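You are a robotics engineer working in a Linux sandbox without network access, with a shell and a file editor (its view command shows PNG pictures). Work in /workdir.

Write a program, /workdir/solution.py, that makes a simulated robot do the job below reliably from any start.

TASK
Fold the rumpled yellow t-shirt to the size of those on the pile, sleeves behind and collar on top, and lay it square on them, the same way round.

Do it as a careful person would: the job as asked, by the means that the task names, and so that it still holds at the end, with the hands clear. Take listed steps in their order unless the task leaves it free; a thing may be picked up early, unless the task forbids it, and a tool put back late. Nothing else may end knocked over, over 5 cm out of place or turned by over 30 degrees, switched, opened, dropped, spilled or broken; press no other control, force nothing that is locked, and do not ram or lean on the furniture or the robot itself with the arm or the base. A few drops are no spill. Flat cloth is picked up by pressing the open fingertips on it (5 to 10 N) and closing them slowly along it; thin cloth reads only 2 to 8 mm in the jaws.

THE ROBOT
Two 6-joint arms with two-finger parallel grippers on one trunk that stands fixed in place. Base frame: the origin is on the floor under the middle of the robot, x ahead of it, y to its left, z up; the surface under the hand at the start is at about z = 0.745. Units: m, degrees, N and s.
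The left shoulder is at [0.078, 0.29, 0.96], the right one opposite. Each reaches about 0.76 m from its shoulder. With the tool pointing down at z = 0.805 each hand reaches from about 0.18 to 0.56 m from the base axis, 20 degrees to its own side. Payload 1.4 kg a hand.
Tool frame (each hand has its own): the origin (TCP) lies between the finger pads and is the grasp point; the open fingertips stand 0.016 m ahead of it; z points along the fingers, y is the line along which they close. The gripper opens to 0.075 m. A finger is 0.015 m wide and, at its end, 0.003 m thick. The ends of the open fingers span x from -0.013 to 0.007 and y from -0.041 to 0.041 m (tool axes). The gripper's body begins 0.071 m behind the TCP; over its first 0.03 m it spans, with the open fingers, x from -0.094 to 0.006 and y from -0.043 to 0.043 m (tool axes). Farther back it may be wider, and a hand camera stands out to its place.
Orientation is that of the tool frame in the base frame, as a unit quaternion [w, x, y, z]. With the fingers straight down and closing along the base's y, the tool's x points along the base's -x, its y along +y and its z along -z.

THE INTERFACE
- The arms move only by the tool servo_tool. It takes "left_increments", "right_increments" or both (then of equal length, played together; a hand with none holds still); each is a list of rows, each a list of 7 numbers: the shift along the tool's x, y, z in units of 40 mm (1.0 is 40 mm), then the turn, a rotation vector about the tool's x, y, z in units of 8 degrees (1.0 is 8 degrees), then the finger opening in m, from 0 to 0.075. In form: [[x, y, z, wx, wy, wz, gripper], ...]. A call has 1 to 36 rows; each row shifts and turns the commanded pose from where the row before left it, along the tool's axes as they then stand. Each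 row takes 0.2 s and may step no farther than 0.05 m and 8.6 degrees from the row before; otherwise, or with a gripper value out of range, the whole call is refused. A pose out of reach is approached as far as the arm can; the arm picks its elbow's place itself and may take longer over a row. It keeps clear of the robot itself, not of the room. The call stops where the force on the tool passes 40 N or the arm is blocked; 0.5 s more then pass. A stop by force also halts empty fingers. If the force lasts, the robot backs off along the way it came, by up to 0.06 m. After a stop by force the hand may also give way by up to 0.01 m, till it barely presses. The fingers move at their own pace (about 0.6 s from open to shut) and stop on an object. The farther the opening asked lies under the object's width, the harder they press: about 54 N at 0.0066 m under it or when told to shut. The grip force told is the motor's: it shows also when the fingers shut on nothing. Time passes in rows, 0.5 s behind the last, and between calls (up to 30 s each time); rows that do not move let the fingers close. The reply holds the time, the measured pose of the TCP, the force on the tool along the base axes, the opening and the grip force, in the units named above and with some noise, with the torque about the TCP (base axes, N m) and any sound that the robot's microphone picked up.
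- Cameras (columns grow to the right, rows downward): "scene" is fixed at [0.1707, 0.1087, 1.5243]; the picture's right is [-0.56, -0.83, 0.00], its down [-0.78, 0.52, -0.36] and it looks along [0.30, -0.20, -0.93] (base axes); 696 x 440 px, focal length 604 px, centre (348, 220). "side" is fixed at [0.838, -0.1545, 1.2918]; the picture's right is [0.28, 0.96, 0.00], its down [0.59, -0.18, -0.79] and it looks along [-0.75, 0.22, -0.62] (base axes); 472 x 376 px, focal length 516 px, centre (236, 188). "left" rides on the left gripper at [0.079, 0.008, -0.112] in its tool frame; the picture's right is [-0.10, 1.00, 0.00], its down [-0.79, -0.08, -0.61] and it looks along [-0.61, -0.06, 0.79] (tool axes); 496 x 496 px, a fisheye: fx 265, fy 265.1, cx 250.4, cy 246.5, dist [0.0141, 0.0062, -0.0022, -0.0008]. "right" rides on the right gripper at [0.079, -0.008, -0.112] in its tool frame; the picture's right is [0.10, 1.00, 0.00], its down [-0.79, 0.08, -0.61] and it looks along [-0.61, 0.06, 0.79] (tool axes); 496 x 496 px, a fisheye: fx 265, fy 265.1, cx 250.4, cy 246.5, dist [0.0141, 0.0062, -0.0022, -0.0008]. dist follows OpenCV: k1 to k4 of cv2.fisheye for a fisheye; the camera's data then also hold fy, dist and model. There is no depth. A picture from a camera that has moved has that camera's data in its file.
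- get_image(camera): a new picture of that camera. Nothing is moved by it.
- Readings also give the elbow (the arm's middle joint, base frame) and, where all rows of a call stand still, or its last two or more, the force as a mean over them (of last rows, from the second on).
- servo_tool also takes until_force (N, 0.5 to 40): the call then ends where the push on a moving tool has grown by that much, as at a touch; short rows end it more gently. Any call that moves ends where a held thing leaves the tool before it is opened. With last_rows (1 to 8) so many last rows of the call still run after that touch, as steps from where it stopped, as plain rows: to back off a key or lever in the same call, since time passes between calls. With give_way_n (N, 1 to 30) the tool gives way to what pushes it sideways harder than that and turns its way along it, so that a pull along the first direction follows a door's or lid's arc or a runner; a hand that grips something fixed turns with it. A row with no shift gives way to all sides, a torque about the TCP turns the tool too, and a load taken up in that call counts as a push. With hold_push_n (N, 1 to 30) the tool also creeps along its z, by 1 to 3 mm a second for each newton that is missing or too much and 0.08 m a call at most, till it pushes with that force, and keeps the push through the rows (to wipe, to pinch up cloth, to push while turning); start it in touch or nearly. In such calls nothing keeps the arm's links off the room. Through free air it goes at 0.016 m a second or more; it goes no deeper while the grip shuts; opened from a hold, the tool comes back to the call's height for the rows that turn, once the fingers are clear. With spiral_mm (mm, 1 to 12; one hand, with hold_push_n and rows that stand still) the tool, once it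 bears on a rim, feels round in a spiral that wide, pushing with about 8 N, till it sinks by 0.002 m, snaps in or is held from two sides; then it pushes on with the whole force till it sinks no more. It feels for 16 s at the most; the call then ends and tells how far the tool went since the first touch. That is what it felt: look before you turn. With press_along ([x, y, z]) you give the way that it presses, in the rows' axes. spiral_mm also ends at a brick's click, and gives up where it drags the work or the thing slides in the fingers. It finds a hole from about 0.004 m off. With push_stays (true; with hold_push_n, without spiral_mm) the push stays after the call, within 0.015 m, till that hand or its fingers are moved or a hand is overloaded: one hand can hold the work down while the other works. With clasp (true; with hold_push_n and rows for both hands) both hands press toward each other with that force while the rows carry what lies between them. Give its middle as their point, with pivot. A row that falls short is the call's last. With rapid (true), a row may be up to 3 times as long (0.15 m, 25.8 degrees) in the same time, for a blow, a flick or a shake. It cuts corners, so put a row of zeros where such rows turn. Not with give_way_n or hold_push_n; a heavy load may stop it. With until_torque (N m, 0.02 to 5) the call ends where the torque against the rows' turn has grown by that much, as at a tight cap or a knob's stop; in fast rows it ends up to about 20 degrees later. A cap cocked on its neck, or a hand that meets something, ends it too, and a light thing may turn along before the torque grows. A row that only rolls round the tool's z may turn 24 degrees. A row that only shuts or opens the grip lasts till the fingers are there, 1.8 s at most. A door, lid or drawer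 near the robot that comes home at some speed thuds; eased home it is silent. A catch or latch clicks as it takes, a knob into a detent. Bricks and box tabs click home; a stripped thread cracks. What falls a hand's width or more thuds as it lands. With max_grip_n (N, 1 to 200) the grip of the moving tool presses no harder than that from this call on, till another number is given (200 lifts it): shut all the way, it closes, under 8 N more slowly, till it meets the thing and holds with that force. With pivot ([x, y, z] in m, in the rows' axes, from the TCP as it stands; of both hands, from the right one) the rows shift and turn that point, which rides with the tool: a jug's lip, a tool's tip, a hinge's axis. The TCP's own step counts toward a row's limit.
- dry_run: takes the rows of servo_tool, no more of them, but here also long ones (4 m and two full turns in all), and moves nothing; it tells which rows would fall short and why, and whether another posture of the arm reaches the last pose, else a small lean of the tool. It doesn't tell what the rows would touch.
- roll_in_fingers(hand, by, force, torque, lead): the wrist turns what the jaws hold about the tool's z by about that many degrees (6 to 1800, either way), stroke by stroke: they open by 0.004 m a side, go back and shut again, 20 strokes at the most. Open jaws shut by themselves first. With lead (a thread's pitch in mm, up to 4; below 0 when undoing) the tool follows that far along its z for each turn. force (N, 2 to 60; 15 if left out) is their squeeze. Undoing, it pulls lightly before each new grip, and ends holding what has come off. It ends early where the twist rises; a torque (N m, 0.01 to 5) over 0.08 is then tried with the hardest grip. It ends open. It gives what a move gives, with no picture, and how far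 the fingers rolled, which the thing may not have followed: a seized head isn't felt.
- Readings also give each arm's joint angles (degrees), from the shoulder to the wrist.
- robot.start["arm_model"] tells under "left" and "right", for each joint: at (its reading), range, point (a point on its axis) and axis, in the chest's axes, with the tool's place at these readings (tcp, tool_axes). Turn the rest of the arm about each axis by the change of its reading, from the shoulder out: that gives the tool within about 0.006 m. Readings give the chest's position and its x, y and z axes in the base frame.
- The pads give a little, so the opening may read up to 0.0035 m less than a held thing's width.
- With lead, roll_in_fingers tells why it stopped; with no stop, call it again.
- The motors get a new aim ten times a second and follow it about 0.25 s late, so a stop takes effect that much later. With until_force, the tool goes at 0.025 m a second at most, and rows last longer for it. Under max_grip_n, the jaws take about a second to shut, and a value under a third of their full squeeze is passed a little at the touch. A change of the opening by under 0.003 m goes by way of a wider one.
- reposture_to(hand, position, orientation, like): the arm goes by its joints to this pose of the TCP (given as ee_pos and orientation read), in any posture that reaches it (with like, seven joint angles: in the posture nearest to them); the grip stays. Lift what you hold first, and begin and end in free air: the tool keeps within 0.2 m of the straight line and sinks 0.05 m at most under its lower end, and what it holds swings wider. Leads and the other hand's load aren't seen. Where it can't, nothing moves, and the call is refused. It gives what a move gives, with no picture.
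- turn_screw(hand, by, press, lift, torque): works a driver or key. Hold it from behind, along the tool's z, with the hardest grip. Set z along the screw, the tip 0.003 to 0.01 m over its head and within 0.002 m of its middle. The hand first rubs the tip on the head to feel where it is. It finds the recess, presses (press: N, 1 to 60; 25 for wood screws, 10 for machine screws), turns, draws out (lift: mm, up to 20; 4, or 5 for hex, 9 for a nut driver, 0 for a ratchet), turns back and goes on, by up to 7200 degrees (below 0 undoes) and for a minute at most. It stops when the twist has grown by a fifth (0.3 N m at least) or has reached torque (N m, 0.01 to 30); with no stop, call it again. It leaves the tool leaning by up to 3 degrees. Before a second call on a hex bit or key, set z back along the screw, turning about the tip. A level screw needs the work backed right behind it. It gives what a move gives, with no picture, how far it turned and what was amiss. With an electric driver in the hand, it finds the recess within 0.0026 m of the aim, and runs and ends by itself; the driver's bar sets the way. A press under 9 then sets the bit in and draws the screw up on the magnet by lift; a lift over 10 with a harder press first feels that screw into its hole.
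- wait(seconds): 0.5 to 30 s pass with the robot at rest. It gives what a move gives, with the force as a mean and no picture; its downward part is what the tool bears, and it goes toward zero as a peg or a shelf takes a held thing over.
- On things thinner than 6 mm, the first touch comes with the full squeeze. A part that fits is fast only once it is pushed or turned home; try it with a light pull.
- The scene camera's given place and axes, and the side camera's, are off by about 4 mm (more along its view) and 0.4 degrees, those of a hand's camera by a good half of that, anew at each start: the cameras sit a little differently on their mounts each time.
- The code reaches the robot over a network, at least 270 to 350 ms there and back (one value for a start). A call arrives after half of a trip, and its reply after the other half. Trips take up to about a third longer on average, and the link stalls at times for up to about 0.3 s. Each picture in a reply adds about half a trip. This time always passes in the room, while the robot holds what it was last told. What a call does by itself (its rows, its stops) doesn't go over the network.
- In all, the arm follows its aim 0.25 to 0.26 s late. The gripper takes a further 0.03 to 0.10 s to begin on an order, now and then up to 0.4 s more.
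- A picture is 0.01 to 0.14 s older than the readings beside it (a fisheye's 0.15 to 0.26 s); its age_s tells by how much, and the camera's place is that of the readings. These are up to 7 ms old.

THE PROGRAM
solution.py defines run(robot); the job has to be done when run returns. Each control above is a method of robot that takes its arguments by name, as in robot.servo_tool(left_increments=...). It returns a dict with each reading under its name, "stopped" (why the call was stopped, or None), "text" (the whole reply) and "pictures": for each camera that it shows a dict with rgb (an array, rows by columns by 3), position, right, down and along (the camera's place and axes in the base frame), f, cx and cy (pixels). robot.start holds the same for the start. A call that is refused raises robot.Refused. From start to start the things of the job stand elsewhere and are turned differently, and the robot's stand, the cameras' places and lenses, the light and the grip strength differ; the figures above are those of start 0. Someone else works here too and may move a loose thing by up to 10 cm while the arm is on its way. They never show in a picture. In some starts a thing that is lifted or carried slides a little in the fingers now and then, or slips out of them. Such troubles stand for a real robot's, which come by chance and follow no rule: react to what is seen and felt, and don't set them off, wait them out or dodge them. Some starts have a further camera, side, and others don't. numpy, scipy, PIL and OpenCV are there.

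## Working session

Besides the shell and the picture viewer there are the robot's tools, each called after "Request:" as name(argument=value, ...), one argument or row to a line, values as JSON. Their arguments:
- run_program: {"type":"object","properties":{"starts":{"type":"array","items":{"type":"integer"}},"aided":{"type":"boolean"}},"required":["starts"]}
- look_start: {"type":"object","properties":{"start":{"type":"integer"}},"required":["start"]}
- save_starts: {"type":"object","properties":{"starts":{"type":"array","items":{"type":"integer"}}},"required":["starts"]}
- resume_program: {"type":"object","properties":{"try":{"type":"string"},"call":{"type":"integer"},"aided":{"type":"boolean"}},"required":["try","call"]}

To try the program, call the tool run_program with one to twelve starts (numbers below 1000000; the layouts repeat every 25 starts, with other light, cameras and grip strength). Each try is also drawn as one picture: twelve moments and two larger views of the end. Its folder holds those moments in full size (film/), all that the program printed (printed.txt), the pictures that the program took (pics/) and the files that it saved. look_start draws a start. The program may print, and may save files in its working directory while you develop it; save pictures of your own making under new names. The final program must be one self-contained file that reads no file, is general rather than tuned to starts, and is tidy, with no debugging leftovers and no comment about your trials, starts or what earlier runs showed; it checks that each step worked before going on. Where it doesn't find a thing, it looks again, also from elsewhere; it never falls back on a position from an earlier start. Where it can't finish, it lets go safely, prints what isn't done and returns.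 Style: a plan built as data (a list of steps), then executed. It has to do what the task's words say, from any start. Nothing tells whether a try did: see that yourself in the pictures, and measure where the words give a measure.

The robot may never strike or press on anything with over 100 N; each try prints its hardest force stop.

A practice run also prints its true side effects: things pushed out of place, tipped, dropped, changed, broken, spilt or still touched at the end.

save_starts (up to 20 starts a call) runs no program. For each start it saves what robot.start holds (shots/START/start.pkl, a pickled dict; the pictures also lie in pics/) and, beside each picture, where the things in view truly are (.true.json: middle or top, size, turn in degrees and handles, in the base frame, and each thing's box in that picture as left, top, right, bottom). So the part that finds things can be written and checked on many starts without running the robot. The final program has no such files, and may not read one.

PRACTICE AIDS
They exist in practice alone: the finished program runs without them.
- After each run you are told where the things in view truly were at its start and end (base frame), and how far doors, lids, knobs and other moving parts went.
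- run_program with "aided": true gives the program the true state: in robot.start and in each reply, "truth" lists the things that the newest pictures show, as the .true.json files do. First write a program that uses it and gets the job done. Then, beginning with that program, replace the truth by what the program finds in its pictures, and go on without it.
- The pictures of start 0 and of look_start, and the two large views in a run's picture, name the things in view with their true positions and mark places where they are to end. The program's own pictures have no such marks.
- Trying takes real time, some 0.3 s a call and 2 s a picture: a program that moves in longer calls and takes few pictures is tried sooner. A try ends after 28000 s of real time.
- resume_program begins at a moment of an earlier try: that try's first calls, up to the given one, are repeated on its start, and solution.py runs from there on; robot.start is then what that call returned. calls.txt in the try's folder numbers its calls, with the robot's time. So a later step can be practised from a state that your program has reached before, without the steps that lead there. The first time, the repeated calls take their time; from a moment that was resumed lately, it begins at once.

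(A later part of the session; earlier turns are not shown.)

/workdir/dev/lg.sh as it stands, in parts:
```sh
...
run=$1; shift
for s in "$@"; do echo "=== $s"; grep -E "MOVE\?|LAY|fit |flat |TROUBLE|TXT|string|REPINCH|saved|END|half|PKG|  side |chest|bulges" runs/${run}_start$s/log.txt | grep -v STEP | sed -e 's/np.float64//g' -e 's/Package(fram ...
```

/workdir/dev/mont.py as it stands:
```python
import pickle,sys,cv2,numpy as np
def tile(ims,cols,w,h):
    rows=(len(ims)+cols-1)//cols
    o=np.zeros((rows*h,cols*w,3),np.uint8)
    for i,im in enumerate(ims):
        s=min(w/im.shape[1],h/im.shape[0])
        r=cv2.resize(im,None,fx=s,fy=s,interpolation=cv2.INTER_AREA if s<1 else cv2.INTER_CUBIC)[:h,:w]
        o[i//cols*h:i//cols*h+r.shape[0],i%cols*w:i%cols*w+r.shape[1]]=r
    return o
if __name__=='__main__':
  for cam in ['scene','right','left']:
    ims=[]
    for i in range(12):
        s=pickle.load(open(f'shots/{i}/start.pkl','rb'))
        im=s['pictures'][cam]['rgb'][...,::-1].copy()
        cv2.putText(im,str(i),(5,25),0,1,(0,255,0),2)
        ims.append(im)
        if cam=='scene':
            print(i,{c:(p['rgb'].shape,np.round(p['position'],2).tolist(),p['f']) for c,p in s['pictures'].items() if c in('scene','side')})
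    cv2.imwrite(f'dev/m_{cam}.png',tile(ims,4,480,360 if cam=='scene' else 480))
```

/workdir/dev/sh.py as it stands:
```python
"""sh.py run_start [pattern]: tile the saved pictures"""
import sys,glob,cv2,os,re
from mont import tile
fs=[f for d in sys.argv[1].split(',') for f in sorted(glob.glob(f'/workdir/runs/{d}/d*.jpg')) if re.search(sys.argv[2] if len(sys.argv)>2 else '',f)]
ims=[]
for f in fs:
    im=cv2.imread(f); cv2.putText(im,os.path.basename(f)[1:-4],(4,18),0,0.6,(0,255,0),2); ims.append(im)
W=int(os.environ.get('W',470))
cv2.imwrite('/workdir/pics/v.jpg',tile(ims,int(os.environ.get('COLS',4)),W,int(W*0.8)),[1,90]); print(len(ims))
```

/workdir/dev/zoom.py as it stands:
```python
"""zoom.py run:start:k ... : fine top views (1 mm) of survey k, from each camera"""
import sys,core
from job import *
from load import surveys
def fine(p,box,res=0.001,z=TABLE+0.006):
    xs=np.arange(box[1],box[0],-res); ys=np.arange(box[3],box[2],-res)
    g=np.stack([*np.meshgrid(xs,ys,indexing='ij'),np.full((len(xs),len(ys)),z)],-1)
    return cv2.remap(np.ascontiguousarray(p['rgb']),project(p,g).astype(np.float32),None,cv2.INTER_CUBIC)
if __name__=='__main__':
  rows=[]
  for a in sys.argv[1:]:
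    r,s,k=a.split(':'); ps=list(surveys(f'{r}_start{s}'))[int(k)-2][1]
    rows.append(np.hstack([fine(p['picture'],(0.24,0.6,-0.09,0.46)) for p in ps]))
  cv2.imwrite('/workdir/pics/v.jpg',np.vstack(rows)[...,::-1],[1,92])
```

Request:
run_program(
  starts=[150,151,152,153,154,155,156,157,158,159,160,161],
  aided=true,
)

```text
start 150: the program ran to its end; ended at 352 s after 152 calls; force stops 0; side effects: none; picture: runs/031_start150/film.png
truly, at the start (base frame, m): small yellow t-shirt middle [0.385, 0.145, 0.779], its own corners (two of the hem, then the upper outer ends) [[0.317, 0.145, 0.747], [0.374, 0.146, 0.746], [0.415, 0.051, 0.746], [0.327, 0.227, 0.751]], the middle of its top edge [0.477, 0.139, 0.746], 21% lying open; folded red t-shirt middle [0.363, -0.279, 0.776], turned -106.0 degrees; folded blue t-shirt middle [0.361, -0.275, 0.755], turned -109.0 degrees
truly, at the end (base frame, m): small yellow t-shirt middle [0.352, -0.272, 0.804], its own corners (two of the hem, then the upper outer ends) [[0.44, -0.232, 0.791], [0.387, -0.37, 0.795], [0.358, -0.298, 0.805], [0.385, -0.288, 0.813]], the middle of its top edge [0.474, -0.3, 0.792], 28% lying open; folded red t-shirt middle [0.363, -0.279, 0.776], turned -106.0 degrees; folded blue t-shirt middle [0.361, -0.275, 0.755], turned -109.0 degrees
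The shirt lies folded on the pile.

start 151: the program ran to its end; ended at 419 s after 167 calls; force stops 0; side effects: none; picture: runs/031_start151/film.png
truly, at the start (base frame, m): small yellow t-shirt middle [0.386, 0.139, 0.779], its own corners (two of the hem, then the upper outer ends) [[0.377, 0.102, 0.747], [0.364, 0.159, 0.747], [0.374, 0.238, 0.746], [0.441, 0.103, 0.746]], the middle of its top edge [0.38, 0.17, 0.803], 19% lying open; folded red t-shirt middle [0.408, -0.277, 0.776], turned -73.0 degrees; folded blue t-shirt middle [0.406, -0.27, 0.755], turned -75.0 degrees
truly, at the end (base frame, m): small yellow t-shirt middle [0.388, -0.283, 0.802], its own corners (two of the hem, then the upper outer ends) [[0.425, -0.167, 0.757], [0.477, -0.32, 0.796], [0.386, -0.293, 0.805], [0.431, -0.265, 0.794]], the middle of its top edge [0.506, -0.24, 0.788], 30% lying open; folded red t-shirt middle [0.408, -0.277, 0.776], turned -73.0 degrees; folded blue t-shirt middle [0.406, -0.27, 0.755], turned -75.0 degrees
The shirt lies folded on the pile.

start 152: the program ran to its end; ended at 495 s after 195 calls; force stops 0; side effects: none; picture: runs/031_start152/film.png
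truly, at the start (base frame, m): small yellow t-shirt middle [0.385, 0.145, 0.779], its own corners (two of the hem, then the upper outer ends) [[0.317, 0.145, 0.747], [0.374, 0.146, 0.746], [0.415, 0.051, 0.746], [0.327, 0.227, 0.751]], the middle of its top edge [0.477, 0.139, 0.746], 21% lying open; folded red t-shirt middle [0.336, -0.274, 0.776], turned -91.0 degrees; folded blue t-shirt middle [0.334, -0.273, 0.755], turned -94.0 degrees
truly, at the end (base frame, m): small yellow t-shirt middle [0.329, -0.269, 0.8], its own corners (two of the hem, then the upper outer ends) [[0.373, -0.178, 0.766], [0.4, -0.341, 0.792], [0.355, -0.262, 0.792], [0.371, -0.281, 0.808]], the middle of its top edge [0.457, -0.272, 0.773], 33% lying open; folded red t-shirt middle [0.336, -0.274, 0.776], turned -91.0 degrees; folded blue t-shirt middle [0.334, -0.273, 0.755], turned -94.0 degrees
A pinch was cut short: stopped in row 15 (right hand): the held thing left the tool; the commanded pose is now the measured one
The shirt lies folded on the pile.

start 153: the program ran to its end; ended at 443 s after 192 calls; force stops 0; side effects: none; picture: runs/031_start153/film.png
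truly, at the start (base frame, m): small yellow t-shirt middle [0.385, 0.145, 0.779], its own corners (two of the hem, then the upper outer ends) [[0.317, 0.146, 0.747], [0.373, 0.146, 0.746], [0.415, 0.051, 0.746], [0.327, 0.227, 0.751]], the middle of its top edge [0.477, 0.14, 0.746], 21% lying open; folded red t-shirt middle [0.36, -0.289, 0.776], turned -93.0 degrees; folded blue t-shirt middle [0.358, -0.289, 0.755], turned -96.0 degrees
truly, at the end (base frame, m): small yellow t-shirt middle [0.39, 0.14, 0.768], its own corners (two of the hem, then the upper outer ends) [[0.492, 0.073, 0.767], [0.38, 0.083, 0.755], [0.361, 0.086, 0.772], [0.423, 0.123, 0.771]], the middle of its top edge [0.416, 0.068, 0.753], 22% lying open; folded red t-shirt middle [0.36, -0.289, 0.776], turned -93.0 degrees; folded blue t-shirt middle [0.358, -0.289, 0.755], turned -96.0 degrees
Could not lay the shirt out flat, face down: a pose was out of reach. Trying again.
While letting go: a pose was out of reach
While letting go: a pose was out of reach
While letting go: a pose was out of reach
Could not check the result: it is not of the pile's size. Trying again.
Stopped, as the shirt did not come to lie flat in time. Not done: lay the shirt out flat, face down; fold the hem's corners in; fold the sleeves in; tuck in what stands out; fold the hem up to the collar; look at the pile again; turn the shirt over onto the pile; check the result.

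start 154: the program ran to its end; ended at 378 s after 160 calls; force stops 0; side effects: none; picture: runs/031_start154/film.png
truly, at the start (base frame, m): small yellow t-shirt middle [0.386, 0.14, 0.779], its own corners (two of the hem, then the upper outer ends) [[0.377, 0.102, 0.747], [0.364, 0.159, 0.747], [0.374, 0.239, 0.746], [0.441, 0.103, 0.746]], the middle of its top edge [0.38, 0.171, 0.803], 19% lying open; folded red t-shirt middle [0.357, -0.272, 0.776], turned -85.0 degrees; folded blue t-shirt middle [0.357, -0.266, 0.755], turned -87.0 degrees
truly, at the end (base frame, m): small yellow t-shirt middle [0.331, -0.271, 0.801], its own corners (two of the hem, then the upper outer ends) [[0.393, -0.204, 0.802], [0.423, -0.317, 0.793], [0.365, -0.258, 0.8], [0.343, -0.256, 0.811]], the middle of its top edge [0.448, -0.269, 0.788], 29% lying open; folded red t-shirt middle [0.357, -0.272, 0.776], turned -85.0 degrees; folded blue t-shirt middle [0.357, -0.266, 0.755], turned -87.0 degrees
The shirt lies folded on the pile.

start 155: the program ran to its end; ended at 441 s after 197 calls; force stops 0; side effects: none; picture: runs/031_start155/film.png
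truly, at the start (base frame, m): small yellow t-shirt middle [0.436, 0.139, 0.779], its own corners (two of the hem, then the upper outer ends) [[0.427, 0.102, 0.747], [0.414, 0.159, 0.747], [0.424, 0.238, 0.746], [0.491, 0.103, 0.746]], the middle of its top edge [0.43, 0.17, 0.803], 19% lying open; folded red t-shirt middle [0.434, -0.286, 0.776], turned -91.0 degrees; folded blue t-shirt middle [0.433, -0.285, 0.755], turned -93.0 degrees
truly, at the end (base frame, m): small yellow t-shirt middle [0.319, 0.138, 0.755], its own corners (two of the hem, then the upper outer ends) [[0.473, 0.279, 0.749], [0.273, 0.379, 0.749], [0.255, 0.078, 0.761], [0.417, -0.032, 0.752]], the middle of its top edge [0.29, 0.009, 0.771], 54% lying open; folded red t-shirt middle [0.434, -0.286, 0.776], turned -91.0 degrees; folded blue t-shirt middle [0.433, -0.285, 0.755], turned -93.0 degrees
Could not lay the shirt out flat, face down: the cloth slipped out of the fingers. Trying again.
A pinch was cut short: stopped in row 14 (right hand): the held thing left the tool; the commanded pose is now the measured one
Could not check the result: something sticks out. Trying again.
Stopped, as the shirt did not come to lie flat in time. Not done: lay the shirt out flat, face down; fold the hem's corners in; fold the sleeves in; tuck in what stands out; fold the hem up to the collar; look at the pile again; turn the shirt over onto the pile; check the result.

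start 156: the program ran to its end; ended at 327 s after 145 calls; force stops 0; side effects: none; picture: runs/031_start156/film.png
truly, at the start (base frame, m): small yellow t-shirt middle [0.375, 0.135, 0.779], its own corners (two of the hem, then the upper outer ends) [[0.443, 0.134, 0.747], [0.387, 0.134, 0.746], [0.345, 0.229, 0.746], [0.433, 0.053, 0.751]], the middle of its top edge [0.283, 0.14, 0.746], 21% lying open; folded red t-shirt middle [0.405, -0.286, 0.776], turned -84.0 degrees; folded blue t-shirt middle [0.405, -0.28, 0.755], turned -87.0 degrees
truly, at the end (base frame, m): small yellow t-shirt middle [0.382, -0.287, 0.803], its own corners (two of the hem, then the upper outer ends) [[0.422, -0.247, 0.799], [0.474, -0.34, 0.792], [0.393, -0.269, 0.808], [0.428, -0.229, 0.814]], the middle of its top edge [0.502, -0.268, 0.788], 28% lying open; folded red t-shirt middle [0.405, -0.286, 0.776], turned -84.0 degrees; folded blue t-shirt middle [0.405, -0.28, 0.755], turned -87.0 degrees
A pinch was cut short: stopped in row 16 (right hand): the held thing left the tool; the commanded pose is now the measured one
The shirt lies folded on the pile.

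start 157: the program ran to its end; ended at 405 s after 177 calls; force stops 0; side effects: none; picture: runs/031_start157/film.png
truly, at the start (base frame, m): small yellow t-shirt middle [0.374, 0.14, 0.779], its own corners (two of the hem, then the upper outer ends) [[0.383, 0.177, 0.747], [0.396, 0.12, 0.747], [0.386, 0.041, 0.746], [0.319, 0.177, 0.746]], the middle of its top edge [0.38, 0.109, 0.803], 19% lying open; folded red t-shirt middle [0.399, -0.279, 0.776], turned -104.0 degrees; folded blue t-shirt middle [0.398, -0.277, 0.755], turned -107.0 degrees
truly, at the end (base frame, m): small yellow t-shirt middle [0.381, -0.271, 0.802], its own corners (two of the hem, then the upper outer ends) [[0.466, -0.224, 0.8], [0.427, -0.373, 0.808], [0.42, -0.272, 0.813], [0.395, -0.29, 0.809]], the middle of its top edge [0.498, -0.302, 0.788], 30% lying open; folded red t-shirt middle [0.399, -0.279, 0.776], turned -104.0 degrees; folded blue t-shirt middle [0.398, -0.277, 0.755], turned -107.0 degrees
A pinch was cut short: stopped in row 15 (right hand): the held thing left the tool; the commanded pose is now the measured one
A pinch was cut short: stopped in row 10 (right hand): the held thing left the tool; the commanded pose is now the measured one
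A pinch was cut short: stopped in row 18 (right hand): the held thing left the tool; the commanded pose is now the measured one
The shirt lies folded on the pile.

start 158: the program ran to its end; ended at 364 s after 152 calls; force stops 0; side effects: none; picture: runs/031_start158/film.png
truly, at the start (base frame, m): small yellow t-shirt middle [0.385, 0.145, 0.779], its own corners (two of the hem, then the upper outer ends) [[0.317, 0.145, 0.747], [0.374, 0.146, 0.746], [0.415, 0.051, 0.746], [0.327, 0.227, 0.751]], the middle of its top edge [0.477, 0.139, 0.746], 21% lying open; folded red t-shirt middle [0.369, -0.274, 0.776], turned -97.0 degrees; folded blue t-shirt middle [0.367, -0.276, 0.755], turned -100.0 degrees
truly, at the end (base frame, m): small yellow t-shirt middle [0.35, -0.275, 0.802], its own corners (two of the hem, then the upper outer ends) [[0.418, -0.185, 0.798], [0.408, -0.351, 0.794], [0.403, -0.292, 0.789], [0.369, -0.298, 0.817]], the middle of its top edge [0.466, -0.271, 0.794], 31% lying open; folded red t-shirt middle [0.369, -0.274, 0.776], turned -97.0 degrees; folded blue t-shirt middle [0.367, -0.276, 0.755], turned -100.0 degrees
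The shirt lies folded on the pile.

start 159: the program ran to its end; ended at 242 s after 111 calls; force stops 0; side effects: none; picture: runs/031_start159/film.png
truly, at the start (base frame, m): small yellow t-shirt middle [0.374, 0.14, 0.779], its own corners (two of the hem, then the upper outer ends) [[0.383, 0.178, 0.747], [0.396, 0.121, 0.747], [0.386, 0.041, 0.746], [0.319, 0.177, 0.746]], the middle of its top edge [0.38, 0.109, 0.803], 19% lying open; folded red t-shirt middle [0.327, -0.272, 0.776], turned -92.0 degrees; folded blue t-shirt middle [0.325, -0.271, 0.755], turned -95.0 degrees
truly, at the end (base frame, m): small yellow t-shirt middle [0.312, -0.278, 0.805], its own corners (two of the hem, then the upper outer ends) [[0.392, -0.22, 0.788], [0.391, -0.322, 0.8], [0.334, -0.275, 0.806], [0.356, -0.283, 0.809]], the middle of its top edge [0.431, -0.282, 0.788], 26% lying open; folded red t-shirt middle [0.327, -0.272, 0.776], turned -92.0 degrees; folded blue t-shirt middle [0.325, -0.271, 0.755], turned -95.0 degrees
The shirt lies folded on the pile.

start 160: the program ran to its end; ended at 344 s after 151 calls; force stops 0; side effects: none; picture: runs/031_start160/film.png
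truly, at the start (base frame, m): small yellow t-shirt middle [0.374, 0.14, 0.779], its own corners (two of the hem, then the upper outer ends) [[0.383, 0.178, 0.747], [0.396, 0.121, 0.747], [0.386, 0.041, 0.746], [0.319, 0.177, 0.746]], the middle of its top edge [0.38, 0.109, 0.803], 19% lying open; folded red t-shirt middle [0.353, -0.275, 0.776], turned -81.0 degrees; folded blue t-shirt middle [0.353, -0.266, 0.755], turned -83.0 degrees
truly, at the end (base frame, m): small yellow t-shirt middle [0.327, -0.284, 0.801], its own corners (two of the hem, then the upper outer ends) [[0.402, -0.185, 0.795], [0.406, -0.343, 0.792], [0.343, -0.281, 0.791], [0.385, -0.283, 0.807]], the middle of its top edge [0.45, -0.262, 0.788], 31% lying open; folded red t-shirt middle [0.353, -0.275, 0.776], turned -81.0 degrees; folded blue t-shirt middle [0.353, -0.266, 0.755], turned -83.0 degrees
The shirt lies folded on the pile.

start 161: the program ran to its end; ended at 432 s after 178 calls; force stops 2, the hardest at 52 N; side effects: none; picture: runs/031_start161/film.png
truly, at the start (base frame, m): small yellow t-shirt middle [0.375, 0.135, 0.779], its own corners (two of the hem, then the upper outer ends) [[0.443, 0.134, 0.747], [0.387, 0.134, 0.746], [0.345, 0.229, 0.746], [0.433, 0.053, 0.751]], the middle of its top edge [0.283, 0.14, 0.746], 21% lying open; folded red t-shirt middle [0.368, -0.281, 0.776], turned -86.0 degrees; folded blue t-shirt middle [0.369, -0.276, 0.755], turned -89.0 degrees
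truly, at the end (base frame, m): small yellow t-shirt middle [0.395, 0.118, 0.752], its own corners (two of the hem, then the upper outer ends) [[0.599, 0.267, 0.747], [0.583, -0.048, 0.758], [0.308, -0.117, 0.756], [0.281, 0.336, 0.762]], the middle of its top edge [0.385, 0.12, 0.752], 71% lying open; folded red t-shirt middle [0.368, -0.281, 0.776], turned -86.0 degrees; folded blue t-shirt middle [0.369, -0.276, 0.755], turned -89.0 degrees
Could not lay the shirt out flat, face down: the controller broke the call off; the robot may have moved. Trying again.
A pinch was cut short: stopped in row 2 (left hand): the force on the tool passed its limit at 52 N (the readings are from after the stop); the commanded pose is now the measured one
Could not lay the shirt out flat, face down: stopped in row 16 (left hand): the force on the tool passed its limit at 40 N (the readings are from after the stop); the commanded pose is now the measured one. Trying again.
A pinch was cut short: stopped in row 16 (left hand): the held thing left the tool; the commanded pose is now the measured one
Stopped, as the shirt did not come to lie flat in time. Not done: lay the shirt out flat, face down; fold the hem's corners in; fold the sleeves in; tuck in what stands out; fold the hem up to the collar; look at the pile again; turn the shirt over onto the pile; check the result.
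```

```bash
cd /workdir; for s in 150 151 152 153 154 155 156 157 158 159 160 161; do echo "== $s: $(grep -E "LAY|MOVE\? string|TROUBLE|STEP fold the hem's" runs/031_start$s/log.txt | sed -e 's/ *LAY //' -e 's/MOVE? string.*/S/' -e 's/TROUBLE.*/!!/' -e "s/STEP fold the hem's corners in/FOLD/" | tr '\n' ',')";  grep -E "END|PKG" runs/031_start$s/log.txt | sed -e 's/np.float64//g' -e 's/\(\.[0-9][0-9][0-9]\)[0-9]*/\1/g' -e 's/Package(frame=Frame(top=array//' -e 's/Frame(top=array//'| cut -c1-250; done; cd dev; N=400 END=2 python3 fin.py 031 150 151 152 153 154 155 156 157 158 159 160
```

```text
== 150: S,S,ends 0.424,aside 0.307,cuffs 0.458,away 0.305,FOLD 198.3,
   PKG ([0.247, 0.143]), head=(169.263)), size=((0.176), (0.425)), share=(0.947), jut=(0.011))
   PKG ([0.260 , 0.149]), head=(168.234)), size=((0.193), (0.210)), share=(0.952), jut=(0.004))
END ([ 0.478, -0.307 ]), head=(-14.667)), size=((0.172), (0.227)), share=(0.936), jut=(0.017)) off 0.017 print 26 red 0 ([ 0.470, -0.315]), head=(-16.391))
== 151: S,S,S,ends 0.439,apex 0.372,side 0.305,away 0.276,cuffs 0.442,away 0.306,FOLD 300.0,
   PKG ([0.246, 0.132 ]), head=(168.507)), size=((0.178), (0.414)), share=(0.939), jut=(0.007))
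   PKG ([0.248, 0.129]), head=(169.797)), size=((0.187), (0.206)), share=(0.939), jut=(0.007))
END ([ 0.514, -0.243]), head=(15.737)), size=((0.192), (0.220)), share=(0.944), jut=(0.006)) off 0.013 print 22 red 0 ([ 0.515, -0.244]), head=(18.054))
== 152: S,S,ends 0.419,apex 0.291,apex 0.388,apex 0.285,S,ends 0.488,aside 0.307,cuffs 0.448,away 0.29,FOLD 376.0,
   PKG ([0.249, 0.139]), head=(168.210)), size=((0.181), (0.413)), share=(0.926), jut=(0.005))
   PKG ([0.260, 0.137]), head=(168.738)), size=((0.192), (0.209)), share=(0.910), jut=(0.009))
END ([ 0.457, -0.281]), head=(-1.438)), size=((0.204), (0.228)), share=(0.957), jut=(0.006)) off 0.015 print 23 red 0 ([ 0.450, -0.276]), head=(-0.016))
== 153: S,S,ends 0.346,apex 0.422,aside 0.307,!!,S,ends 0.5,cuffs 0.456,away 0.301,FOLD 301.8,!!,
   PKG ([0.222, 0.135]), head=(169.528)), size=((0.166), (0.426)), share=(0.922), jut=(0.013))
   PKG ([0.226, 0.128 ]), head=(174.621)), size=((0.183), (0.222)), share=(0.916), jut=(0.012))
END ([ 0.467, -0.293 ]), head=(3.268)), size=((0.216), (0.232)), share=(0.905), jut=(0.008)) off 0.027 print 18 red 3 ([ 0.464, -0.303]), head=(-2.394))
== 154: S,S,S,S,ends 0.438,side 0.346,apex 0.452,away 0.306,FOLD 245.3,
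   PKG ([0.235, 0.156]), head=(165.721)), size=((0.181), (0.426)), share=(0.932), jut=(0.009))
   PKG ([0.239, 0.151]), head=(166.518)), size=((0.200), (0.217)), share=(0.947), jut=(0.003))
END ([ 0.455 , -0.260]), head=(5.408)), size=((0.197), (0.225)), share=(0.952), jut=(0.006)) off 0.014 print 23 red 0 ([ 0.467, -0.265]), head=(5.884))
== 155: S,!!,S,ends 0.418,apex 0.311,away 0.258,cuffs 0.428,away 0.306,FOLD 221.4,!!,S,ends 0.439,
   PKG ([0.234, 0.133]), head=(170.015)), size=((0.178), (0.426)), share=(0.935), jut=(0.016))
   PKG ([0.242, 0.117]), head=(172.882)), size=((0.214), (0.217)), share=(0.944), jut=(0.008))
END ([ 0.524, -0.288 ]), head=(-3.324)), size=((0.185), (0.217)), share=(0.895), jut=(0.020)) off 0.023 print 19 red 8 ([ 0.541, -0.294]), head=(-0.060))
== 156: S,S,ends 0.45,apex 0.288,away 0.302,FOLD 175.3,
   PKG ([0.274 , 0.194]), head=(163.380)), size=((0.178), (0.422)), share=(0.930), jut=(0.008))
   PKG ([0.273, 0.192 ]), head=(163.419)), size=((0.187), (0.215)), share=(0.940), jut=(0.005))
END ([ 0.509, -0.265]), head=(10.555)), size=((0.194), (0.223)), share=(0.924), jut=(0.010)) off 0.016 print 21 red 0 ([ 0.517  , -0.276]), head=(6.596))
== 157: S,ends 0.458,aside 0.307,apex 0.466,apex 0.439,aside 0.307,cuffs 0.473,away 0.28,FOLD 288.6,
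   PKG ([0.248, 0.137 ]), head=(167.620)), size=((0.188), (0.415)), share=(0.943), jut=(0.007))
   PKG ([0.252, 0.136]), head=(167.259)), size=((0.198), (0.217)), share=(0.952), jut=(0.006))
END ([ 0.500, -0.308]), head=(-17.250)), size=((0.196), (0.225)), share=(0.953), jut=(0.005)) off 0.013 print 24 red 0 ([ 0.506, -0.301]), head=(-13.708))
== 158: S,S,ends 0.451,aside 0.307,cuffs 0.459,away 0.299,FOLD 212.3,
   PKG ([0.253, 0.140]), head=(167.678)), size=((0.183), (0.422)), share=(0.945), jut=(0.008))
   PKG ([0.256, 0.138]), head=(169.626)), size=((0.198), (0.217)), share=(0.952), jut=(0.005))
END ([ 0.480, -0.284  ]), head=(-5.471)), size=((0.200), (0.228)), share=(0.929), jut=(0.008)) off 0.012 print 22 red 0 ([ 0.485, -0.282]), head=(-5.988))
== 159: S,S,ends 0.396,away 0.3,FOLD 128.2,
   PKG ([0.246, 0.163]), head=(165.023)), size=((0.165), (0.425)), share=(0.925), jut=(0.013))
   PKG ([0.251, 0.167]), head=(166.297)), size=((0.173), (0.210)), share=(0.948), jut=(0.007))
END ([ 0.436, -0.290]), head=(-3.087)), size=((0.167), (0.229)), share=(0.920), jut=(0.014)) off 0.019 print 24 red 2 ([ 0.435, -0.281 ]), head=(-0.896))
== 160: S,S,ends 0.42,apex 0.323,away 0.277,cuffs 0.365,away 0.314,FOLD 213.6,
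   PKG ([0.239, 0.128]), head=(170.286)), size=((0.180), (0.419)), share=(0.954), jut=(0.007))
   PKG ([0.247, 0.130]), head=(170.725)), size=((0.200), (0.215)), share=(0.949), jut=(0.003))
END ([ 0.456, -0.263]), head=(8.125)), size=((0.199), (0.227)), share=(0.928), jut=(0.011)) off 0.016 print 19 red 0 ([ 0.462 , -0.253]), head=(10.198))
== 161: S,S,!!,S,S,S,S,!!,S,ends 0.379,apex 0.361,ends 0.358,apex 0.356,side 0.301,aside 0.307,cuffs 0.447,
```

View /workdir/pics/v.jpg

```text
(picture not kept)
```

```bash
cd /workdir/dev; N=300 python3 fin.py 031 150 151 152 153 156 159 160; for s in 153 161; do echo == $s; grep -B7 -A12 TROUBLE ../runs/031_start$s/log.txt | grep -v "axes\|pic \|grain\|truth" | cut -c1-420 | head -48; done
```

```text
== 153
#75 dry 16 left hand would fall short: row 6, 7 (row 6: the arm would meet the other arm; short by 0.031 m and 1.0 degrees; another posture of the arm reaches the last pose) / right hand would fall short: row 6, 7 (row 6: the arm would meet the other arm; short by 0.011 m and 2.0 degrees; another posture of the arm reaches the last pose)
#76 dry 16 ok
#77 [2163s cpu22.6 t=180.6] n=16 | l [0.272, -0.042, 0.769] e[9, -13, 18] F[-1, -2, 8] w3.7 | r [0.573, 0.026, 0.769] e[12, 8, 25] F[4, 1, 5] w3.7
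#78 [2186s cpu22.7 t=182.4] n=10 | l [0.268, -0.033, 0.83] e[-187, -338, -416] F[-1, 0, -1] w3.4 | r [0.571, 0.022, 0.838] e[114, 75, -406] F[2, 0, -1] w2.2
   TXT ['left hand out of reach, approached as far as the arm can: row 2 (row 2: the arm would meet the other arm; short by 0.009 m and 0.0 degrees)']
TROUBLE a pose was out of reach
#79 [2203s cpu22.8 t=184.4] n=6 | l [0.27, -0.036, 0.839] e[2, -3, -110] F[-1, 1, -3] w45.0 | r [0.571, 0.024, 0.884] e[0, 1, -74] F[13, 6, 0] w44.6
   TXT ['left hand out of reach, approached as far as the arm can: row 4 (row 4: the arm would meet the other arm; short by 0.031 m and 0.0 degrees)']
#80 [2205s cpu22.8 t=186.1] n=6 | l [0.269, -0.035, 0.852] e[0, 2, -108] F[-2, 2, -3] w45.0
   TXT ['left hand out of reach, approached as far as the arm can: row 4 (row 4: the arm would meet the other arm; short by 0.031 m and 0.0 degrees)']
#81 reposture left [-1.  0. -0.]
#82 reposture right [ 0. -1. -1.]
#83 [2209s cpu22.8 t=190.1] n=5 | r [0.371, -0.16, 1.098] e[1, 0, -2] F[-4, -4, -5] w0.0
#84 [2212s cpu22.9 t=192.0] n=6 | l [0.268, -0.033, 0.897] e[0, 2, -75] F[0, 0, -1] w45.0
   TXT ['left hand out of reach, approached as far as the arm can: row 5 (row 5: the arm would meet the other arm; short by 0.031 m and 0.0 degrees)']
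#85 reposture left [-0.  0.  0.]
#86 [2216s cpu22.9 t=195.3] n=7 | l [0.369, 0.37, 1.099] e[-1, 0, -1] F[-4, -2, -5] w0.0 | r [0.371, -0.16, 1.099] e[1, 0, -1] F[-2, -2, -2] w0.0
STEP lay the shirt out flat, face down 195.3
--
END Package(frame=Frame(top=array([ 0.46707448, -0.2934824 ]), head=np.float64(3.2684464049773396)), size=(np.float64(0.2165589864088751), np.float64(0.23214847432705968)), share=np.float64(0.9052958015267175), jut=np.float64(0.0086702238389334)) off 0.027 print 18 red 3 Frame(top=array([ 0.46484056, -0.30385672]), head=np.float64(-2.3946914306661142))
#181 [3740s cpu46.6 t=420.2] n=2 | r [0.381, -0.27, 1.098] e[1, 0, -2] F[1, 0, 2] w56.1
#182 dry 13 ok
#183 [3761s cpu46.7 t=424.3] n=13 | r [0.351, -0.305, 0.82] e[-1, 0, 7] F[-5, -1, 6] w8.4
#184 [3834s cpu46.9 t=430.9] n=28 | l [0.22, 0.4, 1.05] e[0, 0, 0] F[2, 0, 2] w0.0 | r [0.387, 0.149, 0.794] e[9, 0, 13] F[4, 3, 4] w7.4
#185 [3853s cpu46.9 t=433.1] n=6 | r [0.366, 0.169, 0.852] e[0, -3, -4] F[-4, -6, 0] w49.9
TROUBLE it is not of the pile's size
#186 [3857s cpu47.0 t=435.5] n=6 | r [0.366, 0.168, 0.964] e[1, -1, -8] F[5, 8, 1] w45.0
#187 [3859s cpu47.1 t=437.8] n=7 | l [0.366, 0.373, 1.098] e[-4, 3, -1] F[-4, 0, -5] w0.0 | r [0.374, -0.16, 1.098] e[4, 0, -2] F[2, 2, 0] w0.0
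STEP lay the shirt out flat, face down 437.8
#188 [3860s cpu47.1 t=439.3] n=3 | l [0.366, 0.373, 1.098] e[-4, 3, -1] F[-2, 0, -2] w0.0 | r [0.373, -0.159, 1.099] e[3, 1, -1] F[2, 2, 2] w0.0
saved 20 survey
STATE 191
== 161
STATE 40
   string 0.396
MOVE? ends {'left': [0.302, 0.43], 'right': [0.438, 0.058]}
#41 [599s cpu13.3 t=83.6] n=2 | l [0.37, 0.373, 1.095] e[0, 3, -4] F[-1, 0, -2] w56.0 | r [0.367, -0.162, 1.102] e[-3, -2, 2] F[0, 0, -1] w56.0
#42 dry 19 ok
TROUBLE the controller broke the call off; the robot may have moved
#43 [1112s cpu13.9 t=100.6] n=1 | l [0.302, 0.412, 0.761] e[-68, 42, -339] F[0, 0, 1] w6.4 | r [0.443, 0.073, 0.767] e[73, 233, -333] F[1, 1, 0] w3.8
STEP lay the shirt out flat, face down 100.6
#44 [1141s cpu13.9 t=102.2] n=3 | l [0.302, 0.412, 0.761] e[-68, 42, -339] F[0, 1, 1] w6.4 | r [0.443, 0.073, 0.767] e[73, 233, -333] F[1, 0, 1] w3.8
saved 5 survey
STATE 47
   string 0.364
--
#65 reposture left [-0.  1. -0.]
#66 [1858s cpu16.6 t=128.9] n=2 | l [0.299, 0.416, 0.875] e[0, 0, 0] F[1, 1, 1] w56.0
#67 dry 15 ok
#68 [1929s cpu16.8 t=134.8] n=15 | l [0.437, 0.203, 0.761] e[5, -3, 9] F[3, 0, 4] w4.8
#69 [2004s cpu17.0 t=139.3] n=31 | l [0.486, -0.071, 1.045] e[167, -491, 264] F[-2, 0, -4] w4.2 | r [0.405, -0.103, 0.769] e[185, 297, -281] F[0, -1, 4] w3.8
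   TXT ['stopped in row 16 (left hand): the force on the tool passed its limit at 40 N (the readings are from after the stop); the commanded pose is now the measured one']
TROUBLE stopped in row 16 (left hand): the force on the tool passed its limit at 40 N (the readings are from after the stop); the commanded pose is now the measured one
#70 [2029s cpu17.1 t=141.5] n=6 | r [0.391, -0.109, 0.868] e[-13, -6, -21] F[-1, -2, -2] w45.1
#71 reposture left [-1.  0.  1.]
#72 reposture right [-0. -0. -0.]
#73 [2102s cpu17.3 t=148.4] n=16 | l [0.393, 0.279, 0.811] e[-3, -1, 0] F[-1, 0, 2] w50.2 | r [0.395, 0.023, 0.813] e[0, 3, 3] F[-3, -4, 0] w50.2
#74 [2131s cpu17.3 t=150.9] n=8 | l [0.37, 0.371, 1.096] e[0, 1, -4] F[-1, -2, -3] w0.0 | r [0.371, -0.159, 1.098] e[1, 1, -2] F[-2, 0, -4] w0.0
STEP lay the shirt out flat, face down 150.9
#75 [2133s cpu17.3 t=152.5] n=3 | l [0.37, 0.372, 1.096] e[0, 2, -4] F[0, -2, -2] w0.0 | r [0.371, -0.159, 1.098] e[1, 1, -2] F[-1, 1, -1] w0.0
```

View /workdir/pics/v.jpg

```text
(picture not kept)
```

```bash
cd /workdir; COLS=6 W=320 python3 dev/sh.py 031_start150,031_start151,031_start152,031_start153,031_start154,031_start155,031_start156,031_start157,031_start158,031_start159,031_start160 hang; for s in 150 151 152 153 154 155 156 157 158 159 160; do echo "== $s"; grep -A400 "STEP fold the hem up" runs/031_start$s/log.txt | grep -E "truth|half|^#[0-9]* \[" | head -16 | grep -E "truth|half| w[1-9]\.[0-9]| w1[0-9]\.[0-9]" | cut -c1-200 | sed -n '2,9p'; done | head -70
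```

```text
22
== 150
   half 0.06933878258051569
   truth [[0.296, 0.2, 0.759], [0.282, 0.098, 0.755], [0.391, 0.109, 0.774], [0.359, 0.123, 0.756]] neck [0.26, 0.138, 0.747] open 0.28 top 0.791
#141 [3011s cpu34.3 t=325.1] n=15 | l [0.458, 0.186, 0.764] e[11, 0, 15] F[1, 0, 7] w7.2 | r [0.432, 0.045, 0.77] e[11, 12, 23] F[3, 1, 6] w8.4
#142 [3057s cpu34.4 t=328.1] n=10 | l [0.348, 0.208, 1.07] e[0, 3, -5] F[0, 1, -4] w7.2 | r [0.322, 0.058, 1.073] e[0, 0, 1] F[-3, -6, -6] w8.0
   truth [[0.338, 0.207, 0.891], [0.323, 0.07, 0.888], [0.319, 0.125, 0.975], [0.346, 0.135, 0.947]] neck [0.36, 0.135, 0.855] open 0.09 top 1.08
#145 [3111s cpu34.6 t=333.7] n=17 | l [0.504, -0.239, 1.028] e[-6, -1, -1] F[-6, 4, -2] w7.2 | r [0.468, -0.383, 1.037] e[-3, 5, 1] F[-4, 3, -2] w8.0
#146 [3153s cpu34.8 t=337.9] n=15 | l [0.313, -0.182, 0.826] e[10, 0, 5] F[1, 0, 2] w7.2 | r [0.27, -0.327, 0.825] e[9, -2, 4] F[1, 0, 3] w8.0
== 151
   half 0.06302846125759688
   truth [[0.272, 0.148, 0.748], [0.258, 0.076, 0.751], [0.379, 0.086, 0.757], [0.342, 0.113, 0.758]] neck [0.257, 0.152, 0.747] open 0.26 top 0.794
#156 [3661s cpu39.9 t=393.2] n=15 | l [0.443, 0.163, 0.765] e[10, -6, 16] F[3, -1, 7] w4.2 | r [0.422, 0.037, 0.77] e[15, 16, 22] F[3, 0, 7] w9.0
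#157 [3688s cpu39.9 t=396.2] n=10 | l [0.326, 0.18, 1.072] e[-5, 0, -2] F[-1, 1, -4] w4.2 | r [0.308, 0.048, 1.071] e[-3, 0, -2] F[-1, -3, -2] w9.0
   truth [[0.316, 0.207, 0.882], [0.285, 0.079, 0.893], [0.32, 0.104, 0.995], [0.318, 0.126, 0.929]] neck [0.331, 0.138, 0.856] open 0.1 top 1.083
#160 [3731s cpu40.1 t=401.4] n=16 | l [0.509, -0.163, 1.038] e[-5, -2, 8] F[-4, 4, -1] w3.8 | r [0.554, -0.295, 1.037] e[2, 0, 1] F[2, -1, 0] w8.6
#161 [3764s cpu40.3 t=405.3] n=15 | l [0.308, -0.239, 0.834] e[3, -6, 15] F[1, 0, 3] w3.8 | r [0.353, -0.362, 0.827] e[6, 0, 5] F[1, 1, 2] w8.6
== 152
   half 0.0498651498264344
   truth [[0.3, 0.182, 0.755], [0.263, 0.087, 0.755], [0.387, 0.149, 0.773], [0.341, 0.1, 0.756]] neck [0.259, 0.148, 0.747] open 0.27 top 0.791
#184 [4225s cpu46.1 t=468.2] n=15 | l [0.453, 0.17, 0.773] e[8, -5, 24] F[2, 1, 11] w7.6 | r [0.433, 0.033, 0.772] e[13, 9, 24] F[3, 1, 8] w6.7
#185 [4253s cpu46.3 t=471.2] n=10 | l [0.344, 0.192, 1.07] e[-1, 0, -4] F[-3, 0, -4] w7.0 | r [0.321, 0.047, 1.07] e[0, -1, -3] F[-4, -4, -5] w6.5
   truth [[0.342, 0.215, 0.898], [0.303, 0.07, 0.877], [0.332, 0.159, 0.979], [0.35, 0.111, 0.934]] neck [0.351, 0.146, 0.838] open 0.11 top 1.072
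#188 [4312s cpu46.5 t=476.6] n=16 | l [0.466, -0.191, 1.034] e[-4, 0, 3] F[-3, 3, -1] w7.0 | r [0.465, -0.342, 1.037] e[-6, -1, 0] F[-3, 1, -1] w6.3
#189 [4363s cpu46.7 t=480.6] n=15 | l [0.26, -0.2, 0.833] e[7, -4, 12] F[2, 0, 2] w7.0 | r [0.258, -0.344, 0.826] e[5, -2, 4] F[2, -1, 2] w6.1
== 153
   half 0.05712224641549308
   truth [[0.289, 0.144, 0.756], [0.26, 0.061, 0.758], [0.35, 0.102, 0.76], [0.319, 0.128, 0.765]] neck [0.243, 0.14, 0.748] open 0.26 top 0.792
#170 [3618s cpu44.2 t=394.8] n=15 | l [0.435, 0.178, 0.773] e[12, -3, 24] F[2, 1, 11] w7.1 | r [0.427, 0.048, 0.773] e[16, 12, 26] F[5, 2, 6] w8.4
#171 [3639s cpu44.3 t=397.7] n=10 | l [0.316, 0.188, 1.068] e[-3, 1, -5] F[-4, 2, -4] w6.8 | r [0.31, 0.049, 1.068] e[0, -1, -5] F[-2, -3, -4] w8.1
   truth [[0.311, 0.196, 0.892], [0.291, 0.07, 0.882], [0.326, 0.098, 0.948], [0.312, 0.134, 0.922]] neck [0.319, 0.137, 0.842] open 0.1 top 1.069
#174 [3675s cpu44.5 t=403.1] n=17 | l [0.481, -0.226, 1.027] e[-7, -2, -2] F[4, -5, 2] w6.5 | r [0.48, -0.362, 1.039] e[-4, 4, 3] F[-5, 2, -4] w7.7
#175 [3705s cpu44.7 t=407.1] n=15 | l [0.272, -0.22, 0.832] e[8, -1, 11] F[2, 0, 2] w6.8 | r [0.265, -0.358, 0.826] e[6, -1, 4] F[-1, 1, 3] w8.1
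== 154
   half 0.06416865549984907
   truth [[0.275, 0.188, 0.752], [0.243, 0.103, 0.751], [0.354, 0.156, 0.769], [0.384, 0.142, 0.753]] neck [0.245, 0.132, 0.747] open 0.27 top 0.795
#149 [3457s cpu39.4 t=353.0] n=15 | l [0.448, 0.178, 0.769] e[8, -4, 19] F[0, 0, 10] w7.3 | r [0.413, 0.038, 0.776] e[17, 12, 28] F[3, 1, 8] w7.7
#150 [3489s cpu39.5 t=355.9] n=10 | l [0.333, 0.203, 1.07] e[-2, 0, -4] F[-3, 2, -5] w6.7 | r [0.304, 0.056, 1.069] e[-1, 0, -4] F[-2, -5, -5] w7.4
   truth [[0.324, 0.202, 0.881], [0.306, 0.102, 0.884], [0.306, 0.158, 0.957], [0.329, 0.154, 0.983]] neck [0.334, 0.118, 0.855] open 0.09 top 1.079
#153 [3527s cpu39.7 t=361.0] n=16 | l [0.475, -0.177, 1.035] e[-5, -1, 5] F[2, -2, 1] w6.7 | r [0.491, -0.33, 1.037] e[-4, 2, 1] F[-6, 3, -3] w7.4
#154 [3558s cpu39.9 t=364.9] n=15 | l [0.264, -0.208, 0.831] e[6, -4, 10] F[0, 0, 2] w6.7 | r [0.282, -0.356, 0.829] e[9, -2, 7] F[2, -1, 2] w7.3
== 155
   half 0.06588472725260129
   truth [[0.276, 0.178, 0.756], [0.259, 0.037, 0.749], [0.408, 0.142, 0.755], [0.362, 0.15, 0.762]] neck [0.254, 0.15, 0.747] open 0.29 top 0.796
#155 [3037s cpu38.3 t=341.1] n=14 | l [0.448, 0.176, 0.768] e[12, -3, 18] F[0, 0, 9] w7.0 | r [0.427, 0.011, 0.763] e[9, 7, 15] F[4, 2, 4] w6.5
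#156 [3079s cpu38.4 t=343.9] n=10 | l [0.332, 0.192, 1.07] e[-3, 0, -4] F[-3, 2, -5] w6.7 | r [0.316, 0.021, 1.072] e[0, 2, -1] F[0, -1, -2] w6.1
   truth [[0.32, 0.194, 0.883], [0.279, 0.025, 0.917], [0.346, 0.142, 1.006], [0.323, 0.147, 0.956]] neck [0.325, 0.119, 0.861] open 0.11 top 1.094
#159 [3129s cpu38.6 t=349.2] n=17 | l [0.558, -0.198, 1.029] e[-3, -3, 0] F[-4, 2, 0] w6.6 | r [0.566, -0.374, 1.032] e[5, 1, -3] F[-2, 1, -3] w5.4
#160 [3176s cpu38.8 t=353.2] n=15 | l [0.35, -0.201, 0.828] e[10, -2, 8] F[2, -2, 2] w6.6 | r [0.344, -0.373, 0.827] e[4, 1, 5] F[1, 0, 2] w5.4
== 156
   half 0.05897473777877649
   truth [[0.296, 0.212, 0.756], [0.272, 0.152, 0.755], [0.432, 0.184, 0.771], [0.373, 0.208, 0.752]] neck [0.275, 0.183, 0.747] open 0.26 top 0.789
#134 [2968s cpu34.0 t=300.3] n=15 | l [0.479, 0.203, 0.77] e[10, -4, 21] F[-3, 1, 8] w6.7 | r [0.439, 0.08, 0.772] e[14, 15, 26] F[-3, -3, 6] w8.2
#135 [3061s cpu34.1 t=303.3] n=10 | l [0.366, 0.232, 1.068] e[-1, 1, -7] F[-3, 0, -4] w6.5 | r [0.334, 0.099, 1.074] e[0, -2, 1] F[-3, -4, -5] w8.0
   truth [[0.346, 0.234, 0.87], [0.309, 0.118, 0.878], [0.352, 0.206, 0.992], [0.373, 0.203, 0.934]] neck [0.372, 0.155, 0.854] open 0.1 top 1.078
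#138 [3139s cpu34.4 t=309.1] n=17 | l [0.526, -0.197, 1.03] e[-3, -2, 1] F[2, -4, 2] w6.3 | r [0.541, -0.335, 1.04] e[-3, 1, 5] F[-10, 2, -5] w7.8
#139 [3186s cpu34.6 t=313.1] n=15 | l [0.316, -0.227, 0.832] e[6, -2, 12] F[2, -4, 2] w6.3 | r [0.332, -0.361, 0.825] e[7, -1, 4] F[3, 1, 2] w7.8
== 157
   half 0.055787452529589124
   truth [[0.297, 0.146, 0.751], [0.249, 0.079, 0.755], [0.376, 0.121, 0.753], [0.365, 0.06, 0.761]] neck [0.263, 0.135, 0.747] open 0.29 top 0.786
#166 [3468s cpu40.5 t=379.4] n=14 | l [0.461, 0.167, 0.771] e[11, -4, 22] F[2, 1, 10] w7.2 | r [0.429, 0.028, 0.771] e[15, 13, 23] F[2, 0, 8] w6.2
#167 [3497s cpu40.6 t=382.4] n=10 | l [0.349, 0.19, 1.065] e[1, 1, -9] F[-2, 1, -5] w7.0 | r [0.319, 0.043, 1.071] e[0, 1, -2] F[-2, -1, -3] w5.4
   truth [[0.345, 0.16, 0.883], [0.297, 0.051, 0.871], [0.349, 0.132, 0.952], [0.324, 0.076, 0.96]] neck [0.349, 0.111, 0.847] open 0.09 top 1.075
#170 [3536s cpu40.9 t=387.7] n=17 | l [0.54, -0.225, 1.033] e[-3, -2, 4] F[-2, -1, 0] w6.5 | r [0.511, -0.371, 1.037] e[-1, 2, 1] F[0, 1, 0] w5.3
#171 [3570s cpu41.1 t=391.7] n=15 | l [0.342, -0.181, 0.822] e[12, -7, 1] F[7, -7, 2] w6.5 | r [0.302, -0.319, 0.826] e[7, 0, 4] F[1, -1, 2] w5.3
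== 158
   half 0.06528483281857977
   truth [[0.282, 0.181, 0.753], [0.272, 0.098, 0.75], [0.403, 0.117, 0.772], [0.37, 0.068, 0.751]] neck [0.259, 0.135, 0.747] open 0.28 top 0.79
#141 [3099s cpu36.7 t=337.6] n=15 | l [0.462, 0.178, 0.768] e[10, -3, 19] F[2, 0, 8] w7.0 | r [0.441, 0.036, 0.77] e[16, 13, 22] F[3, 1, 6] w4.4
#142 [3129s cpu36.8 t=340.6] n=10 | l [0.348, 0.196, 1.069] e[-2, 1, -5] F[-2, 2, -5] w6.8 | r [0.326, 0.048, 1.073] e[-1, 2, 0] F[-2, -3, -4] w4.4
   truth [[0.333, 0.201, 0.877], [0.305, 0.063, 0.883], [0.321, 0.127, 0.972], [0.344, 0.079, 0.967]] neck [0.344, 0.126, 0.851] open 0.09 top 1.079
```

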